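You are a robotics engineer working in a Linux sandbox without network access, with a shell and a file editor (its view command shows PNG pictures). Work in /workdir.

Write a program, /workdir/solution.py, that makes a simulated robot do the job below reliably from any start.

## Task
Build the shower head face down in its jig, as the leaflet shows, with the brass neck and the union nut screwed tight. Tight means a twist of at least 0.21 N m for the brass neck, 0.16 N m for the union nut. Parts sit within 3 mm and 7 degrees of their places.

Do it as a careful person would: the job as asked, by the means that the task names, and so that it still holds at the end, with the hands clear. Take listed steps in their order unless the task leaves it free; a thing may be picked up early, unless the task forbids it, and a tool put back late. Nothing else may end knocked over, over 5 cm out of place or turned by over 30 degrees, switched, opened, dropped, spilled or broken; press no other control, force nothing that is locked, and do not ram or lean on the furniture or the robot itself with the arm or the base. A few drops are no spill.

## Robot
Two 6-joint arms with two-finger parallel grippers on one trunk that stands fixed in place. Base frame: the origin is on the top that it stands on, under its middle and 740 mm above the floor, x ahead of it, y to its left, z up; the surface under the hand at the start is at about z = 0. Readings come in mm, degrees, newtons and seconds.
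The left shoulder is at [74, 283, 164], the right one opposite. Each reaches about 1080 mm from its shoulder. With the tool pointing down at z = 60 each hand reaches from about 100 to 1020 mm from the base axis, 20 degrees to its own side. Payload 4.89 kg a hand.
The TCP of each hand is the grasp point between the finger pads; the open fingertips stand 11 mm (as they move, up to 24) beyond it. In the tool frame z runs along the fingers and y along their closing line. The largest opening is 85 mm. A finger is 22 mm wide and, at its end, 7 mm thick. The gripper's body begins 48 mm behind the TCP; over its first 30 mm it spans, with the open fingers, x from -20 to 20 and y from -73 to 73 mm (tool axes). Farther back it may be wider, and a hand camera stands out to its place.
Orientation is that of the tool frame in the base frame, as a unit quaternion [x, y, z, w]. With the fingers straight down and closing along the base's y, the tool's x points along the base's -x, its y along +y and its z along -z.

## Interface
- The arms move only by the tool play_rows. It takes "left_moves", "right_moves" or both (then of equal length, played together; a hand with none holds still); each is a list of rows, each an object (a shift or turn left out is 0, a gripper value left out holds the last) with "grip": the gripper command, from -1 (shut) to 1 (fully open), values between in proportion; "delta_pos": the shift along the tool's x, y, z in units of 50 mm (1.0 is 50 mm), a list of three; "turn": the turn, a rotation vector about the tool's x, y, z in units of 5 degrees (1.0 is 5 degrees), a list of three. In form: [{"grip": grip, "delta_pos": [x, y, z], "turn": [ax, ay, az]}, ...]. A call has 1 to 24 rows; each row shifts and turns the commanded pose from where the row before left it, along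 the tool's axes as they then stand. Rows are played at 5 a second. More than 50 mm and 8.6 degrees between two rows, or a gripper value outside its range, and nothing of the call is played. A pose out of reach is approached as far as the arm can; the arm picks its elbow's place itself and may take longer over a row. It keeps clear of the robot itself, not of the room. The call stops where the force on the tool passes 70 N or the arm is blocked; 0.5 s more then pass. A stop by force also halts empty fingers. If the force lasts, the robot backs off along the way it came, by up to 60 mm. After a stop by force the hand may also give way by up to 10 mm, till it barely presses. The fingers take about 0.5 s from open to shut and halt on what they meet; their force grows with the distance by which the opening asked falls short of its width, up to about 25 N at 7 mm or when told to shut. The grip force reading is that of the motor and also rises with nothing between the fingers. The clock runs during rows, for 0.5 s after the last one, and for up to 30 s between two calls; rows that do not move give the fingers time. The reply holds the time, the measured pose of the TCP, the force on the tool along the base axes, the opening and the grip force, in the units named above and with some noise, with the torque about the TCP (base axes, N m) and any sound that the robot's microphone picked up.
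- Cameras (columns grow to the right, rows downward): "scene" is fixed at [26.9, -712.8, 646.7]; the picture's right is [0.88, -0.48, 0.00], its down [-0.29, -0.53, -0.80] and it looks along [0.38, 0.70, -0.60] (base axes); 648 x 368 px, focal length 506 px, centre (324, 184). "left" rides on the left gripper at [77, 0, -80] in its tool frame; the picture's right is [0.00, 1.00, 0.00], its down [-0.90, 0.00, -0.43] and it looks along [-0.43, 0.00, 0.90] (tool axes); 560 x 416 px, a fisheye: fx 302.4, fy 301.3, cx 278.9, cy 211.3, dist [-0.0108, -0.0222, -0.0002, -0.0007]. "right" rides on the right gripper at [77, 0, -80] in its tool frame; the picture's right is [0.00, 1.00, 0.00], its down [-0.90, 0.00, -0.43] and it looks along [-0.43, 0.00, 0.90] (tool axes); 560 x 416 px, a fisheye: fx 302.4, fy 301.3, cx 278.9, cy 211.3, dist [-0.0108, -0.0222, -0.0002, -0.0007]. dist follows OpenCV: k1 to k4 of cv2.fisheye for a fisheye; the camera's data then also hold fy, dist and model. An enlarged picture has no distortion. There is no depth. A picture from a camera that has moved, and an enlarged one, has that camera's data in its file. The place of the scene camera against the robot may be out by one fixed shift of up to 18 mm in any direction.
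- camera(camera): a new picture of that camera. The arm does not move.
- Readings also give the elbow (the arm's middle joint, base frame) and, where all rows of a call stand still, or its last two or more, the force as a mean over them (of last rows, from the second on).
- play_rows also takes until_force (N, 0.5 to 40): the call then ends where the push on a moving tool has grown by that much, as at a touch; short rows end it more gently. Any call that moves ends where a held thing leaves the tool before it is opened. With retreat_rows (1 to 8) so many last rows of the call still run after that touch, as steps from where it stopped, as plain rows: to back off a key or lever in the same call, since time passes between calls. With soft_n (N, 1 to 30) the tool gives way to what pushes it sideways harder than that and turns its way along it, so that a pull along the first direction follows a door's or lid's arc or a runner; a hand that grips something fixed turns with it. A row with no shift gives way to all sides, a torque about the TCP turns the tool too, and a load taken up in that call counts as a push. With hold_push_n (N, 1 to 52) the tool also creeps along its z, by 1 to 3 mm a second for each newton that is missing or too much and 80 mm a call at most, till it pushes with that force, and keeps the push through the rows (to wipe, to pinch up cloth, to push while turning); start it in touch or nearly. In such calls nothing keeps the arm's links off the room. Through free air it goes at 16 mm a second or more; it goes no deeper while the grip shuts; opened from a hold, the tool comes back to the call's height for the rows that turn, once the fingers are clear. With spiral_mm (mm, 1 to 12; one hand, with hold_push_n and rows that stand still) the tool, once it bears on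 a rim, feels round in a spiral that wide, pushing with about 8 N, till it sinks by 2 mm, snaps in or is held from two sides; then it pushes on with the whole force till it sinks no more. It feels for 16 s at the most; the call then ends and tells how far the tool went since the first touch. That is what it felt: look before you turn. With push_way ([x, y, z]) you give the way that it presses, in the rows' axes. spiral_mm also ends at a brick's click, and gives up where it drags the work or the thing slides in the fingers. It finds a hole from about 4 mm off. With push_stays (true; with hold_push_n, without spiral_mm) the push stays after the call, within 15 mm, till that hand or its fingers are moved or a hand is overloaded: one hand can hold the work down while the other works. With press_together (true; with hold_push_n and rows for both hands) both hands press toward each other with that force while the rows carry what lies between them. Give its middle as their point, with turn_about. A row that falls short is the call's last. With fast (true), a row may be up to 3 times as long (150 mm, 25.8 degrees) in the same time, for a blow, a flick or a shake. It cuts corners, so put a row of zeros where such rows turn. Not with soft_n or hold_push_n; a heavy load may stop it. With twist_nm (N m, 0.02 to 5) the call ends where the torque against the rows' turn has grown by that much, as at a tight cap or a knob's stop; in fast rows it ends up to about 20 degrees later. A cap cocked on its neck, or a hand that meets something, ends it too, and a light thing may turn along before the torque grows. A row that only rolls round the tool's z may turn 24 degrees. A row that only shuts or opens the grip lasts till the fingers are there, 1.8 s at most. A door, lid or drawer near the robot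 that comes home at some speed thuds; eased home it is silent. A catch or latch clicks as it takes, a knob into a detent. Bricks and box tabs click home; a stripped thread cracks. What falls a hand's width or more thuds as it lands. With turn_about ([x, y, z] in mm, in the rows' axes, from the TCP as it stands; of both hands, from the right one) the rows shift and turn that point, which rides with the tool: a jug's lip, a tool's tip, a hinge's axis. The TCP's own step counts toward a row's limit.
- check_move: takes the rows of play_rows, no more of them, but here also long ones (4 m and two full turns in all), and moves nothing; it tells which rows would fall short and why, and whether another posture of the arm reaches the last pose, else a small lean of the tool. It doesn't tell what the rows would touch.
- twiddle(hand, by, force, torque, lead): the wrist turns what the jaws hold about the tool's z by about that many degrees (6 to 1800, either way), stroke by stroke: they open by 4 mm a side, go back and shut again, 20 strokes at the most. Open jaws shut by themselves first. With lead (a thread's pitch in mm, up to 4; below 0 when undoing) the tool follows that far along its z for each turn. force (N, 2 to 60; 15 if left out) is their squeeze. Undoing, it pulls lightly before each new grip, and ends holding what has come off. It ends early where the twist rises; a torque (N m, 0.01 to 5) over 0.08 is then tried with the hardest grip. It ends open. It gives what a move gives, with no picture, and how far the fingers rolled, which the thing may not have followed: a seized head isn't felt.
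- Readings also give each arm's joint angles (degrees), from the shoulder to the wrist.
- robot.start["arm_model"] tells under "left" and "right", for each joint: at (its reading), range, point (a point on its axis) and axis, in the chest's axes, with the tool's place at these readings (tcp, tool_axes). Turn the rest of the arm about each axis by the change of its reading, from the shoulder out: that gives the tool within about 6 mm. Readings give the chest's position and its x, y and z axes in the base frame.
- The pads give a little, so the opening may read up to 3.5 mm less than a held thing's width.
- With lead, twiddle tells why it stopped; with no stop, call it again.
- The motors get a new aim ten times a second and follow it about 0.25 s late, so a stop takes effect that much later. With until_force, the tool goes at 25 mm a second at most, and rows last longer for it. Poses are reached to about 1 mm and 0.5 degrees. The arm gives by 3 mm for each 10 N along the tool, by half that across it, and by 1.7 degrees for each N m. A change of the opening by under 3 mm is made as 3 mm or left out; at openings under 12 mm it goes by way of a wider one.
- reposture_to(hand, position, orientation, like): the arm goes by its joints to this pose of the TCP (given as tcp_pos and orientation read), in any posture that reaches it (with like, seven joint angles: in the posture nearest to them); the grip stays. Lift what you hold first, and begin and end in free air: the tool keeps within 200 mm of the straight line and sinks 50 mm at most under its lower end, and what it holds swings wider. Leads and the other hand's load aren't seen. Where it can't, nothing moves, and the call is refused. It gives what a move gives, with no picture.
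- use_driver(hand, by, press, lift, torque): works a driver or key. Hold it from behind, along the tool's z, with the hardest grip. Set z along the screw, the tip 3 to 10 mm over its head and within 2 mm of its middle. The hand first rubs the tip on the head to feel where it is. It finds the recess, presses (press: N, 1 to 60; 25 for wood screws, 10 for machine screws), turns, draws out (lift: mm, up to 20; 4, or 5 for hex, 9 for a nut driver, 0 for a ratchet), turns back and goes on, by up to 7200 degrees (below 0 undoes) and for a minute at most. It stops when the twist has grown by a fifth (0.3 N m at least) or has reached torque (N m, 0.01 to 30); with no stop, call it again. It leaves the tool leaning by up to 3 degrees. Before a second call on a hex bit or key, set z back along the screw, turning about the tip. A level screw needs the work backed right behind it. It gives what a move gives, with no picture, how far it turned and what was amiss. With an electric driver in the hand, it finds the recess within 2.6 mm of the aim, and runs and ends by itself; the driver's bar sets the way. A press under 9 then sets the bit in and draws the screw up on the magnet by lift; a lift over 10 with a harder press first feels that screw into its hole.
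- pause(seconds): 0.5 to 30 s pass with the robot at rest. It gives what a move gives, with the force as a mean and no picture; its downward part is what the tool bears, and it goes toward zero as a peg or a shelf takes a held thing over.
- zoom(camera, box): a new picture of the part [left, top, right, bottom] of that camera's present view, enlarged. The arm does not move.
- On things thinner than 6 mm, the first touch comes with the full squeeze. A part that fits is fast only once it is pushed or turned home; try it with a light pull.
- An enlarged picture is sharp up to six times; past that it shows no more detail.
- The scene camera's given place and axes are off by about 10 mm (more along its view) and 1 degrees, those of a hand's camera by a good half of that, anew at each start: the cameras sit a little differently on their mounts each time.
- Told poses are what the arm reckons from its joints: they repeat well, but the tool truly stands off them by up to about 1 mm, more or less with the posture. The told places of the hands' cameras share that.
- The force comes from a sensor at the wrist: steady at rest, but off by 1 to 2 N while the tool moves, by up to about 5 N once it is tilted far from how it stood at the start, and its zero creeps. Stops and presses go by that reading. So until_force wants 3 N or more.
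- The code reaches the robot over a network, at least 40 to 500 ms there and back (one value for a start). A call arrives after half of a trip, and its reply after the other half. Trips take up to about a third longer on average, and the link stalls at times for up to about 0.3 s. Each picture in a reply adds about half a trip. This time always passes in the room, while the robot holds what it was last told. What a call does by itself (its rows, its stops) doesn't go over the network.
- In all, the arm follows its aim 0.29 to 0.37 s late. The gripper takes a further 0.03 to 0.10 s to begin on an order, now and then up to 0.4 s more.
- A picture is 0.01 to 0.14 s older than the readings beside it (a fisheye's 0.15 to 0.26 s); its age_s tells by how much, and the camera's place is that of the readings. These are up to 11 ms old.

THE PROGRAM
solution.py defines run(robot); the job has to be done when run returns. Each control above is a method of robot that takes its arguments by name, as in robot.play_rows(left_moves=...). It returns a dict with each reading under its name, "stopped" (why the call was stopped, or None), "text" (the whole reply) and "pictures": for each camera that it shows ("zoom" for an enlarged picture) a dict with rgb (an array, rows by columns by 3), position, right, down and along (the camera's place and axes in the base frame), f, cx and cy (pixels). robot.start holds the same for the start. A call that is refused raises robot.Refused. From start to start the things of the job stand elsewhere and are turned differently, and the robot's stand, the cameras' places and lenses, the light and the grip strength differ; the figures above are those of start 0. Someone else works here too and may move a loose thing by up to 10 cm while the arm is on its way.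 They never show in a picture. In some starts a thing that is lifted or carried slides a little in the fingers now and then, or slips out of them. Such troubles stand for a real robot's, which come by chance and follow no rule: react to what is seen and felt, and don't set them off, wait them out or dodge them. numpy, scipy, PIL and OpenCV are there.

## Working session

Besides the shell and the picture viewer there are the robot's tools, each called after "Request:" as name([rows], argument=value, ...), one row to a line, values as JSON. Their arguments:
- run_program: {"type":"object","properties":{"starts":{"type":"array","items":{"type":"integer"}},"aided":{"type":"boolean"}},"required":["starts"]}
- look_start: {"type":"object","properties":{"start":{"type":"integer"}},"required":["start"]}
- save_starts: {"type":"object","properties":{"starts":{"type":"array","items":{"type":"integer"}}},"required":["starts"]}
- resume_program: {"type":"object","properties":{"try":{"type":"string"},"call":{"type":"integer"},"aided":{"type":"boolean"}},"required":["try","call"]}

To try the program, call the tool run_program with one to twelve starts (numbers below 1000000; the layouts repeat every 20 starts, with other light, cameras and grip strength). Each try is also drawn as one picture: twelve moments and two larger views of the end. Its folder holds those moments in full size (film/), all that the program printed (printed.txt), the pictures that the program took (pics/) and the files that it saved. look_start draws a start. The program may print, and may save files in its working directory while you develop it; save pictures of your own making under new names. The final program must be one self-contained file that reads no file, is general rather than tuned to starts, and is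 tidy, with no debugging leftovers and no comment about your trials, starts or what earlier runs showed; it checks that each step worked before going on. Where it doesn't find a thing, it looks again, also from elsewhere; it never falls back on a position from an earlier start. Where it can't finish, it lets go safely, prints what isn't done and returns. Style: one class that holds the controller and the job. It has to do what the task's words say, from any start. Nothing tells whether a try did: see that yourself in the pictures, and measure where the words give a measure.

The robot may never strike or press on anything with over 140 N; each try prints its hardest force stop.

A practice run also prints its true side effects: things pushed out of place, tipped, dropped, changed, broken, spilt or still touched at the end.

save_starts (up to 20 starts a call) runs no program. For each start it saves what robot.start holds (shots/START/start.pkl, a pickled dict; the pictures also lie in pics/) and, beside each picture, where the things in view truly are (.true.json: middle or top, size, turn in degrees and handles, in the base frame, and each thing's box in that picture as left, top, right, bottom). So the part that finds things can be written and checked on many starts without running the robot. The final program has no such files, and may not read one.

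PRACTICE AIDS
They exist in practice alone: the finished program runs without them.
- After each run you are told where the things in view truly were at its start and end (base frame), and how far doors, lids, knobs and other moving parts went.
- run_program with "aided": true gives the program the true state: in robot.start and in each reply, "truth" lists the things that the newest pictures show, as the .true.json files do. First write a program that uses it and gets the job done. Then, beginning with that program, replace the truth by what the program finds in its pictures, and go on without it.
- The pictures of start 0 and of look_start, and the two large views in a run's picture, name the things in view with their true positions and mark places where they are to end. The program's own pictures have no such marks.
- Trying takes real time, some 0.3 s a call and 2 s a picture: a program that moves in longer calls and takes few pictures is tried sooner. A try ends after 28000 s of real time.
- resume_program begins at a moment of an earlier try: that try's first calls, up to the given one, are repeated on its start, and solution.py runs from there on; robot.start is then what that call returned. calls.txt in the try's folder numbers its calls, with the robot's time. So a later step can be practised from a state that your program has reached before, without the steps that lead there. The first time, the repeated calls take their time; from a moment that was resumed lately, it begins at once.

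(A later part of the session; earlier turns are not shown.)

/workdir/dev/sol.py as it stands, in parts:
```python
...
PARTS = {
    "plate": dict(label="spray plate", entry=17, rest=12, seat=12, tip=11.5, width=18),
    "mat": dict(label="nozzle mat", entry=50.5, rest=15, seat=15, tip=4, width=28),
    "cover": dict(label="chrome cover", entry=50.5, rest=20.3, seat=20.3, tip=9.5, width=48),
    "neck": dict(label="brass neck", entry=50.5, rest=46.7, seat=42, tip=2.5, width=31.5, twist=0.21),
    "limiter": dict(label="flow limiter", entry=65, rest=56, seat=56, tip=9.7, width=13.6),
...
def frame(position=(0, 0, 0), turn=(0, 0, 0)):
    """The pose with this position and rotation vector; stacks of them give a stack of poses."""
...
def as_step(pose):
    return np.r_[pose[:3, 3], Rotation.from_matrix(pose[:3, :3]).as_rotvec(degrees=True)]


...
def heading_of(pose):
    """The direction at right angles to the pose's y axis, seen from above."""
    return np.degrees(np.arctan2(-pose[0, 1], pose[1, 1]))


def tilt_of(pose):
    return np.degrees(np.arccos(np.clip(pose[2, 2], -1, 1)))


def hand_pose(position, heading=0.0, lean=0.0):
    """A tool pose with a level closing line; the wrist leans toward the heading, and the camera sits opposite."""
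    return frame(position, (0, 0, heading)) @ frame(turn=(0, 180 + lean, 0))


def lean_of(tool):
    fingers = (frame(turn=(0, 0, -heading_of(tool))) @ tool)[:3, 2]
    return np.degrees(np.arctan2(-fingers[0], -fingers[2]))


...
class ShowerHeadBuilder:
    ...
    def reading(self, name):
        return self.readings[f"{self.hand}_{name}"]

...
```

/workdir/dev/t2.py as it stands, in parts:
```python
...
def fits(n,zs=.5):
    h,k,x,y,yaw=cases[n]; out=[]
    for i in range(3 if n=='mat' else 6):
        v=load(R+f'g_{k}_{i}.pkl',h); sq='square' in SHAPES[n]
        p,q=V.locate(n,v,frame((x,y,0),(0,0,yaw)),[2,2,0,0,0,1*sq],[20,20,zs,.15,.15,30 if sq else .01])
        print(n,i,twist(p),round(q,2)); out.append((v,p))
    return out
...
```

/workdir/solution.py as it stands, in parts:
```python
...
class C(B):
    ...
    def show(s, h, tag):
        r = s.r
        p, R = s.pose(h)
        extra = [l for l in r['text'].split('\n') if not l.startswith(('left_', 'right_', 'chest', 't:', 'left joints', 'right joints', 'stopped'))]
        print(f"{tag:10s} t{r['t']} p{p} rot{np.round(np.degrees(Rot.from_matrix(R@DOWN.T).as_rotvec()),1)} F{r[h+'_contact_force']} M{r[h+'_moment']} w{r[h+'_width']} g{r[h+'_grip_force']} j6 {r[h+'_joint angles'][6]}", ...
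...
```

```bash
            table = reddest > 0.5 * np.percentile(reddest[reddest > -1], 75)
            patch, found = ~table & (reddest > -1), []
            for half, headings, behind in (((68, 75), range(-90, 90, 5), False), ((20, 210), np.arange(-30, 31, 1.5), True)):
                score, heading = self.match(patch, half, headings, behind)
                cell = np.unravel_index(score.argmax(), score.shape)
                found.append((score[cell], frame((*PLAN[cell][:2], 0), (0, 0, heading[cell]))))
            if min(found[0][0], found[1][0]) > 0.62:
                break
        else:
            raise RuntimeError("the jig and the leaflet weren't found")
        self.jig, leaflet = found[0][1], found[1][1]
        self.furniture.append(prism(leaflet @ frame((-23, 0, 0), (0, 36, 0)) @ frame((60, 0, 0)), 0, 335, (60, 216)))
        top = PLAN[ndimage.minimum_filter(table, 9)]
        for x, y in ((top[:, 0].max() + 1010, 0), (0, top[:, 1].min() - 1010), (0, top[:, 1].max() + 1010)):
            self.furniture.append(prism(frame((x, y, 0)), 0, 280, (1000, 1000)))

    def calibrate(self):
        """Finds how the working hand's camera truly sits, and the jig, from views of the jig all round."""
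        views, fits = [], []
        for heading, height in ((-100, 110), (-35, 110), (30, 110), (95, 110), (0, 180), (60, 180), (-60, 180)):
            if len(fits) < 4:
                bearing = self.bearing(self.hand, *self.posture(self.hand, hand_pose(self.jig[:3, 3]))[:2])
                self.go_above(self.jig[:2, 3], height, bearing + heading + np.array([0, -15, 15]))
                view = self.zoom_on(("jig", self.jig), margin=22)
                fit, quality = self.locate("jig", [view], self.jig, (13, 13, 8, 0, 0, 3), (20, 20, 20, 2, 2, 5))
                if quality > 0.55:
                    views.append(view)
                    fits.append(fit)
        if len(fits) < 3:
            raise RuntimeError("the jig wasn't seen well enough")
        (half, height), longer = extent("jig"), SHAPES["jig"]["longer"]
        corners = np.array([(x * half, y * (half + longer), height) for x in (-1, 1) for y in (-1, 1)])

        def misfit(unknown):
            gaps = [(project(dict(view, pose=view["told"] @ as_pose(unknown[:6])), apply(self.jig @ as_pose(unknown[6:]), corners))
                     - project(view, apply(fit, corners))) * norm(fit[:3, 3] - view["pose"][:3, 3]) / view["focal"]
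                    for view, fit in zip(views, fits)]
            return np.r_[np.ravel(gaps) / 0.5, unknown / (5, 5, 8, 0.6, 0.6, 0.6, 50, 50, 0.7, 0.15, 0.15, 20)]

        solved = least_squares(misfit, np.zeros(12), loss="soft_l1").x
        self.mounts[self.hand] = as_pose(solved[:6])
        self.jig = self.jig @ frame((*solved[6:8], 0), (0, 0, solved[11]))

    def note(self, name, pose, quality=1.0):
        self.loose[name], self.fit_quality[name], self.last_seen[name] = pose, quality, pose[:3, 3]

    def identify(self, names, spot, span):
        """Zooms in on a pose of the plan, and notes the part that fits best there."""
        size = max(extent(name)[0] for name in names) * (1.42 if names[0] in SQUARE_PARTS else 1) + span
        view = self.zoom(apply(spot, np.mgrid[-1:2:2, -1:2:2, 0:2].reshape(3, -1).T * (size, size, 35)))
        fits = []
        for name in names:
            square, height = name in SQUARE_PARTS, 0 if name in SQUARE_PARTS else extent(name)[1] * 0.6 - PLAN[0, 0, 2]
            eye = view["pose"][:3, 3]
            expected = frame((*(eye[:2] - spot[:2, 3]) * height / eye[2], 0)) @ spot
            pose, quality = self.locate(name, [view], expected, (span, span, 0, 0, 0, 6 * square),
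                                        (30, 30, 1, 0.3, 0.3, 10 if square else 0.01))
            fits.append((quality, name, pose))
        quality, name, pose = max(fits, key=lambda fit: fit[0])
        if quality > (self.fit_quality[name] if name in self.loose else GOOD_FIT):
            self.note(name, raised(pose, -pose[2, 3]), quality)

    def scan(self):
        """Looks at whatever shows in the working hand's view and isn't accounted for."""
        view = self.picture()
        for square in (True, False):
            names = [name for name in PARTS if name not in self.built and (name in SQUARE_PARTS) == square]
            colours, seen = self.from_above(view, self.obstacles(self.doubtful()) + self.arm_links())
            if not seen.any() or set(names) <= set(self.loose) - set(self.doubtful()):
                continue
            patch = seen & (self.redness(colours) < 0.5 * np.percentile(self.redness(colours)[seen], 75))
            if square:
                score, heading = self.match(patch, (48, 48), np.arange(0, 90, 7.5))
                for cell in self.peaks(score, 0.5, 60)[:4]:
                    self.identify(names, frame((*PLAN[cell][:2], 0), (0, 0, heading[cell])), 9)
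                continue
            seen &= ~ndimage.maximum_filter(ndimage.minimum_filter(patch, 25), 35)
            colours[~seen] = np.median(colours[seen], axis=0)
            contrast = norm(np.log(colours + 20) - np.log(cv2.medianBlur(np.uint8(colours), 31) + 20.0), axis=-1)
            score = cv2.GaussianBlur(np.clip(contrast / 0.3 - 0.4, 0, 1) * seen, (0, 0), 4.0)
            for cell in self.peaks(score, 0.22, 20)[:7]:
                self.identify(names, frame((*PLAN[cell][:2], 0)), 10)

    def doubtful(self):
        return [name for name in self.loose if self.fit_quality[name] < 0.5]

    def survey(self, wanted):
        """Scans the table from high up until these parts are found."""
        for hand in sorted(SIDES, key=lambda hand: hand != self.hand):
            for view in SURVEY_VIEWS:
                if not set(wanted) <= set(self.loose) - set(self.doubtful()):
                    self.use(hand)
                    if self.go_to_survey_view(*view):
                        self.scan()

    def search(self, name):
        """Looks for a part round where it was last, and then all over the table."""
        if name in self.last_seen:
            place = self.last_seen[name]
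            self.use("left" if place[1] > 0 else "right")
            if distance(place[None], self.solids_of("jig", raised(self.jig, place[2])))[0] < 0 and self.inspect(name):
                return
            self.grip(85)
            for heading in (0, 90, -90):
                for lean in (0, 20):
                    try:
                        self.go_above(place, 200, heading + np.array([0, -25, 25]), lean)
                    except InterruptedError:
                        continue
                    self.scan()
                    break
                if name in self.loose:
                    return
        self.survey([name])
        if name not in self.loose:
            raise RuntimeError(f"the {PARTS[name]['label']} wasn't found")

    # ---------------------------------------------------------------- taking a part

    def grasps(self, name, pose):
        """The ways to take a part, as (cost, tool pose)."""
        part, ways = PARTS[name], []
        reach = tip_reach(part["width"])
        spheres, solids = self.spheres(part["width"] + 22), self.obstacles([name])
        if self.offset_from_jig(pose)[0] < 10:
            solids = self.furniture
        for turn in range(0, 360, 15):
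            for lean in (0, 10, 20, 30, 40, -10, -20, -30, -40):
                corner = np.sign(lean) * 11
                tool = pose @ hand_pose((0, 0, part["tip"]), turn, lean) @ frame((corner, 0, -reach))
                tool = tool @ frame((-0.5 * corner, 0, 0)) if False else tool
                direct = lean == 0 and (name not in SQUARE_PARTS or turn % 90 == 0)
                cost = self.cost_of([raised(tool, z) for z in (0, 15, 30, 50)], spheres, solids)
                ways.append((cost + (0 if direct else 70 + abs(lean) + 10 * (lean < 0)), tool))
        return ways

    def take(self, name):
        """Picks up a part and measures how it sits in the fingers."""
        part, pose, square = PARTS[name], self.loose[name], name in SQUARE_PARTS
        self.use("left" if pose[1, 3] > 0 else "right")
        self.grip(part["width"] + 22)
        grasp = inv(pose) @ self.travel_to_best(self.grasps(name, pose), hover=50)
        view = self.zoom_on((name, pose), margin=12)
        pose, quality = self.locate(name, [view], pose, (7, 7, 0, 0, 0, 3 * square),
                                    (10, 10, 0.5, 0.2, 0.2, 5 if square else 0.01))
        del self.loose[name]
        if quality < GOOD_FIT:
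            raise InterruptedError("it isn't where it was seen")
        self.move(raised(pose @ grasp, 30))
        if self.feel_to(pose @ grasp) > 3:
            raise InterruptedError("the fingers met something on their way down")
        self.grip(0)
        if abs(self.reading("width") - part["width"]) > 3:
            raise InterruptedError("the fingers didn't close on it")
        self.held = name, inv(self.tool()) @ pose
        self.rise(20)
        self.measure_hold()

    def measure_hold(self):
        """Finds the held part's pose in the fingers."""
        name, held = self.held
        square = name in SQUARE_PARTS
        squashed = np.diag([1, self.reading("width") / 30 if name == "mat" else 1, 1, 1])
        tool = self.tool()
        view = self.zoom_on((name, tool @ held))
        axes = tool @ frame((0, 0, tip_reach(self.reading("width")) - 8))
        pose, quality = self.locate(name, [view], tool @ squashed @ held, (3, 0 if square else 1.5, 4, 0, 4 * square, 4 * square),
                                    (10, 1, 10, 1, 8, 10 if square else 0.01), axes=axes)
        if quality < GOOD_FIT:
            self.play([{}])
            raise InterruptedError("it has shifted in the fingers")
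        found = inv(squashed) @ inv(tool) @ pose
        self.held = name, frame(found[:3, 3], Rotation.from_matrix(found[:3, :3]).as_rotvec(degrees=True))

    def is_ready(self):
        """Whether the held part can go onto the jig as it is held."""
        name, held = self.held
        part, pose = PARTS[name], hand_pose((0, 0, 0)) @ held
        tips = -tip_reach(part["width"]) - pose[2, 3]
        askew = name in SQUARE_PARTS and abs(wrap(heading_of(pose), 90)) > 12
        return tilt_of(pose) < 6 and abs(pose[0, 3]) < 5 and part["tip"] - 2 < tips < part["tip"] + 4 and not askew

    def set_down(self):
        """Stands the held part on a free spot where it can be taken from straight above."""
        name, held = self.held
        lean = np.degrees(np.arctan2(held[0, 2], -held[2, 2]))
        spheres, solids, here = self.spheres(self.reading("width") + 16), self.obstacles(), self.tool()[:3, 3]
        size, height = extent(name)
        spots = PLAN[100:330:12, ::12].reshape(-1, 3)
        spots = spots[(spots[:, 1] * SIDES[self.hand] > 15) & (norm(spots[:, :2] - self.bases[self.hand], axis=1) > 310)]
        room = distance(spots, solids) - size * (1.42 if name in SQUARE_PARTS else 1)
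        costs = norm(spots - here, axis=1) / 10 + np.maximum(60 - room, 0)
        options = []
        for k in np.argsort(costs)[:10]:
            for heading in range(0, 360, 30):
                tool = hand_pose((0, 0, 0), heading, lean)
                middle = apply(tool @ held, (0, 0, height / 2))
                tool = frame((*(spots[k] - middle)[:2], -self.lowest(tool, spheres))) @ tool
                options.append((costs[k] + self.cost_of([tool, raised(tool, 45)], spheres, solids), tool))
        tool = self.travel_to_best(options, hover=30)
        self.feel_to(raised(tool, -4))
        self.let_go()

    # ---------------------------------------------------------------- building

    def offset_from_jig(self, pose):
        """How far a pose stands off the jig's axis, and its height, tilt and turn against the jig."""
        local = inv(self.jig) @ pose
        return norm(local[:2, 3]), local[2, 3], tilt_of(local), abs(wrap(heading_of(local), 90))

    def is_at(self, name, pose, height):
        off, z, tilt, turn = self.offset_from_jig(pose)
        return off < 2.5 and abs(z - height) < 2 and tilt < 6 and (name not in SQUARE_PARTS or turn < 4)

    def see_jig(self, view, others):
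        jig, quality = self.locate("jig", [view], self.jig, (3, 3, 0, 0, 0, 0), (5, 5, 1.5, 0.3, 0.3, 1), others)
        if quality < GOOD_FIT:
            raise InterruptedError("the jig wasn't seen")
        return jig

    def inspect(self, name):
        """Looks for a part on top of what is built, from two sides, and notes it; tells whether it was seen."""
        part, square = PARTS[name], name in SQUARE_PARTS
        expected = raised(self.jig, part["rest"])
        below = [thing for thing in self.built.items() if thing[0] != name]
        self.grip(85)
        views = []
        for turn in ((0,), (90, -90)):
            self.go_above(self.jig[:2, 3], max(part["entry"], part["rest"] + extent(name)[1]) + 45,
                          heading_of(self.tool()) + np.array(turn))
            view = self.zoom_on(("jig", self.jig), (name, expected), margin=12)
            view["pose"] = self.jig @ inv(self.see_jig(view, below + [(name, expected)])) @ view["pose"]
            views.append(view)
        others = below + [("jig", self.jig)] * (name != "plate")
        pose, quality = self.locate(name, views, expected, (2, 2, 7, 0, 0, 2 * square),
                                    (4, 4, 10, 4, 4, 5 if square else 0.01), others)
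        self.loose.pop(name, None)
        if quality > GOOD_FIT:
            self.note(name, pose)
        return quality > GOOD_FIT

    def line_up(self, goal):
        """Brings the held part down to just above a pose, correcting on the way for the arm's friction."""
        for height, gain in ((8, 1), (5.5, 0.8), (4, 0.6), (3, 0.6), (2.5, 0.5), (2, 0.5), (2, 0.5), (2, 0.5)):
            pose = self.tool() @ self.held[1]
            step = as_step(inv(pose) @ raised(goal, height))
            if height < 3 and norm(step[:2]) < 0.35:
                break
            self.move(pose @ as_pose(step * (gain, gain, 1, gain, gain, gain)) @ inv(self.held[1]))

    def insert(self):
        """Carries the held part over the jig and presses it into its place."""
        name, held = self.held
        part, square = PARTS[name], name in SQUARE_PARTS
        spheres, options = self.spheres(part["width"] + 16), []
        for turn in range(0, 360, 90 if square else 30):
            tool = self.jig @ frame((0, 0, part["entry"] + 12), (0, 0, turn)) @ inv(held)
            swing = abs(self.posture(self.hand, tool)[2] - self.posture(self.hand, self.tool())[2])
            options.append((self.cost_of([tool, raised(tool, -45)], spheres, self.furniture) + swing / 30, tool))
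        turn = round(heading_of(inv(self.jig) @ self.travel_to_best(options) @ held))
        for attempt in range(3):
            self.measure_hold()
            if not self.is_ready():
                raise InterruptedError("it has slid in the fingers")
            others = [*self.built.items(), (name, self.tool() @ self.held[1])]
            jig = self.see_jig(self.zoom_on(("jig", self.jig), margin=12), others)
            jig = frame(jig[:3, 3] * (1, 1, 0), (0, 0, heading_of(jig) + turn))
            self.line_up(raised(jig, part["entry"]))
            self.feel_to(raised(self.tool(), part["rest"] - 1.5 - (self.tool() @ self.held[1])[2, 3]))
            if (self.tool() @ self.held[1])[2, 3] > part["rest"] + 2 and attempt:
                self.play([{}] * 5, hold_push_n=8, spiral_mm=2)
            self.play([{}] * 5, hold_push_n=8)
            if (self.tool() @ self.held[1])[2, 3] < part["rest"] + 1.5:
                return self.let_go()
            self.rise(part["entry"] + 12 - (self.tool() @ self.held[1])[2, 3])
        raise InterruptedError("it didn't go into its place")

    def screw(self, name):
        """Screws down a part that sits on its thread, and measures the twist that it bears."""
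        part, pose = PARTS[name], self.loose.pop(name)
        self.grip(part["width"] + 16)
        height = pose[2, 3] + part["tip"] + tip_reach(part["width"])
        self.go_above(pose[:2, 3], height + 45, range(0, 360, 15))
        jig = self.see_jig(self.zoom_on(("jig", self.jig), margin=12), [*self.built.items(), (name, pose)])
        goal = hand_pose((*(jig @ inv(self.jig) @ pose)[:2, 3], height), heading_of(self.tool()))
        self.move(raised(goal, 25))
        if self.feel_to(goal) > 3:
            raise InterruptedError("the fingers met something on their way down")
        for _ in range(4):
            stopped = self.call("twiddle", hand=self.hand, by=720, force=20, torque=part["twist"] + 0.06, lead=THREAD_PITCH)["stopped"]
            if stopped:
                break
        else:
            raise InterruptedError("it didn't come tight")
        twist = self.measure_twist(part["twist"] + 0.04)
        self.rise(45)
        if not self.inspect(name) or not self.is_at(name, self.loose[name], part["seat"]) or twist < part["twist"] + 0.01:
            raise InterruptedError("it isn't screwed tight")

    def measure_twist(self, enough):
        """Grips the screwed part and turns it on by small steps; gives the greatest twist that it bore."""
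        width = self.reading("width")
        self.play([{}] * 3)
        idle, twist = self.reading("moment")[2], 0.0
        self.grip(0)
        for _ in range(20):
            self.play([{"turn": [0, 0, 0.4]}, {}, {}])
            twist = max(twist, self.reading("moment")[2] - idle)
            if twist > enough:
                break
        self.grip(width)
        return twist

    def advance(self, name):
        """Does the next thing that brings a part toward its seat."""
        part = PARTS[name]
        if name not in self.loose:
            self.search(name)
        pose = self.loose[name]
        if "twist" in part and self.is_at(name, pose, np.clip(pose[2, 3], part["seat"], part["rest"])):
            self.screw(name)
        elif not self.is_at(name, pose, part["seat"]):
            self.take(name)
            if not self.is_ready():
                return self.set_down()
            self.insert()
            self.inspect(name)
            return
        self.built[name] = self.loose.pop(name)

    def recover(self):
        """Ends with an empty, open hand above the work."""
        if self.held:
            self.set_down()
        self.grip(max(self.reading("width") + 16, 45))
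        self.rise(max(140 - self.tool()[2, 3], 0))

    def build(self):
        self.find_furniture()
        for hand in sorted(SIDES, key=lambda hand: hand != self.hand):
            self.use(hand)
            self.calibrate()
        self.survey(PARTS)
        troubles, tidy = 0, True
        for _ in range(90):
            name = next((name for name in PARTS if name not in self.built), None)
            if name is None:
                return
            try:
                if not tidy:
                    self.recover()
                tidy = True
                self.advance(name)
            except InterruptedError as trouble:
                print(f"The {PARTS[name]['label']}: {trouble}.")
                troubles, tidy = troubles + 1, False
                if troubles > 12:
                    break
        raise RuntimeError("too many tries went wrong")

    def run(self):
        try:
            self.build()
            print("The shower head is built.")
        except (InterruptedError, RuntimeError) as reason:
            missing = ", ".join(part["label"] for name, part in PARTS.items() if name not in self.built)
            print(f"Stopped, as {reason}. Not in place: {missing}.")
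        for step in (self.recover, self.park):
            try:
                step()
            except InterruptedError as trouble:
                print(f"While clearing the hand: {trouble}.")


def run(robot):
    ShowerHeadBuilder(robot).run()
E
python3 - <<'E'
import re
s=open('/workdir/dev/sol.py').read()
old=s[s.index("                corner = np.sign(lean) * 11\n"):s.index("                direct = lean == 0")]
new='''                corner = np.sign(lean) * 11  # the corner of a leaning pad that stands lowest
                tool = pose @ frame(turn=(0, 0, turn)) @ hand_pose((corner / 3, 0, part["tip"]), 0, lean)
                tool = tool @ frame((corner, 0, -reach))
'''
open('/workdir/dev/sol.py','w').write(s.replace(old,new))
E
```

```text
(no output)
```

```bash
cd /workdir; python3 - <<'E'
s=open('/workdir/dev/sol.py').read()
old=s[s.index("                corner = np.sign(lean) * 11"):s.index("                direct = lean == 0")]
new='''                low = 1 if lean >= 0 else -1  # the side on which a leaning pad's corner stands lowest
                corner = pose @ frame(turn=(0, 0, turn)) @ hand_pose((low * max(11 - abs(lean) / 4, 4), 0, part["tip"]), 0, lean)
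                tool = corner @ frame((low * 11, 0, -reach))
'''
open('/workdir/dev/sol.py','w').write(s.replace(old,new))
E
cat > dev/dbg.py <<'E'


# ======== development logging (not part of the final program)
import pickle, time, traceback
np.set_printoptions(suppress=True, precision=1, linewidth=220)
def P6(p): return f"{p[:3,3]} h{heading_of(p):.1f} t{tilt_of(p):.1f}"
class Dbg(ShowerHeadBuilder):
    depth = 0; npic = 0; fits = []; truth = {}; quiet = False
    def log(s, *a): print(f"[{s.readings['t']:6.1f}]" + '  ' * s.depth, *a, file=LOG, flush=True)
    def call(s, control, **kw):
        r = super().call(control, **kw)
        for t in r.get('truth') or []: s.truth[t['name']] = t
        if control in ('camera', 'zoom'): s.npic += 1
        heard = [l for l in r['text'].split('\n') if 'heard' in l]
        if control == 'check_move':
            if 'every row is in reach' not in r['text']: s.log('CHECK', r['text'][:200].replace('\n', ' '))
        elif control in ('play_rows', 'twiddle') and (r.get('stopped') or heard or len(kw) > 1):
            o = {k: v for k, v in kw.items() if 'moves' not in k and k != 'hand'}
            part = P6(s.tool() @ s.held[1]) if s.held else f'tcp{s.tool()[:3,3]}'
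            s.log(control, o, part, 'F', s.reading('contact_force'), 'M', s.reading('moment'), 'w', s.reading('width'), (r.get('stopped') or '')[:110], *heard)
        return r
    def view_of(s, pic):
        v = super().view_of(pic); v['n'] = s.npic; return v
    def locate(s, name, views, expected, spans, spread, others=(), axes=None):
        t0 = time.time()
        p, q = super().locate(name, views, expected, spans, spread, others, axes)
        s.fits.append(dict(name=name, views=[{k: v for k, v in w.items() if isinstance(k, str) and k not in ('rgb', 'smooth')} for w in views], expected=expected, spans=spans, spread=spread, others=list(others), axes=axes, pose=p, q=q, quiet=s.quiet))
        if not s.quiet:
            t = s.truth.get(PARTS[name]['label']) if name in PARTS else None
            s.log(f"fit#{len(s.fits)-1} {name} q{q:.2f}", P6(p), 'd', p[:3, 3] - expected[:3, 3], f"TRUE {t['centre']} z{t['foot_top_z']} y{t['yaw']} t{t['tilt']}" if t else '')
        return p, q
    def identify(s, *a, **k):
        n = len(s.fits); s.quiet = True
        try: super().identify(*a, **k)
        finally: s.quiet = False
        best = {}
        for i, f in enumerate(s.fits[n:]):
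            if f['q'] > best.get(f['name'], (-1,))[0]: best[f['name']] = (f['q'], n + i)
        rank = sorted(best.items(), key=lambda kv: -kv[1][0])
        if rank: s.log(f"id#{rank[0][1][1]}", P6(s.fits[rank[0][1][1]]['pose']), ' '.join(f"{k}:{v[0]:.2f}" for k, v in rank))
def _wrap(n, show):
    def f(s, *a, **k):
        s.log(n, s.hand, *[x for x in a if isinstance(x, str)]); s.depth += 1
        try:
            r = getattr(super(Dbg, s), n)(*a, **k)
            if show: s.log('->', show(s, r))
            return r
        except InterruptedError as e:
            if not hasattr(e, 'seen'): e.seen = 1; s.log('!!', e)
            raise
        finally: s.depth -= 1
    setattr(Dbg, n, f)
_loose = lambda s, r: ' '.join(f"{n}({p[0,3]:.0f},{p[1,3]:.0f} t{tilt_of(p):.0f} q{s.fit_quality[n]:.2f})" for n, p in s.loose.items())
_held = lambda s, r: f"w{s.reading('width')} held {as_step(hand_pose((0,0,0)) @ s.held[1])} lean{lean_of(s.tool()):.0f} head{heading_of(s.tool()):.0f}"
for _n, _show in dict(find_furniture=lambda s, r: P6(s.jig) + ' ' + ' '.join(str(f[0][:2, 3]) for f in s.furniture[-4:]), calibrate=lambda s, r: f"{as_step(s.mounts[s.hand])} {P6(s.jig)}", survey=_loose, search=_loose, scan=None,
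                      take=_held, set_down=None, insert=None, inspect=None, screw=None, measure_twist=lambda s, r: f"{r:.3f}", recover=None).items(): _wrap(_n, _show)
def run(robot):
    global LOG
    LOG = open('log.txt', 'w')
    b = Dbg(robot); t0 = time.time()
    try: MAIN(b)
    except Exception: traceback.print_exc(file=LOG); LOG.flush(); raise
    finally:
        pickle.dump(b.fits, open('fits.pkl', 'wb')); b.log('end', f'real {time.time()-t0:.0f}s cpu {time.process_time():.0f}s pics {b.npic}')
def MAIN(b): b.run()
E
cat > dev/mk.sh <<'E'
#!/bin/sh
cd /workdir
if [ "$1" = final ]; then cp dev/sol.py solution.py; else cat dev/sol.py dev/dbg.py "$@" > solution.py; fi
python3 -m py_compile solution.py
E
chmod +x dev/mk.sh; dev/mk.sh; df -h /workdir | tail -1; du -sh runs; ls runs/018_start1/pics | head -8
```

```text
/dev/vda        252G  2.3G   79G   3% /
799M	runs
000_left.json
000_left.png
000_right.json
000_right.png
000_scene.json
000_scene.png
007_left.json
007_left.png
```

Request:
run_program(starts=[1], aided=true)

```text
start 1: the program ran to its end; ended at 840 s after 409 calls; force stops 0; side effects: none; picture: runs/019_start1/film.png
truly, at the start (base frame, mm): spray plate middle [159.0, 78.0, 19.0], turned 152.0 degrees; nozzle mat middle [305.0, -172.0, 7.0], turned 114.0 degrees; chrome cover middle [467.0, 376.0, 11.0], turned 7.0 degrees; flow limiter middle [237.0, -19.0, 9.0], turned -48.0 degrees; swivel ball middle [415.0, 130.0, 17.0], turned -176.0 degrees; inlet strainer middle [442.0, -164.0, 10.0], turned 55.0 degrees; brass neck middle [300.0, -291.0, 12.0], turned 89.0 degrees; union nut middle [426.0, -85.0, 13.0], turned -130.0 degrees; shower head leaflet middle [599.0, -62.0, 133.0], turned -95.0 degrees
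truly, at the end (base frame, mm): spray plate middle [330.0, 0.0, 31.0], turned 179.0 degrees; nozzle mat middle [329.0, 0.0, 22.0], turned 89.0 degrees; chrome cover middle [329.0, 0.0, 31.0], turned -1.0 degrees; flow limiter middle [330.0, 0.0, 64.0], turned -24.0 degrees; swivel ball middle [330.0, 0.0, 81.0], turned 144.0 degrees; inlet strainer middle [330.0, -1.0, 101.0], turned 85.0 degrees; brass neck middle [330.0, 0.0, 53.0], turned 101.0 degrees; union nut middle [330.0, 0.0, 70.0], turned -100.0 degrees
The shower head is built.
```

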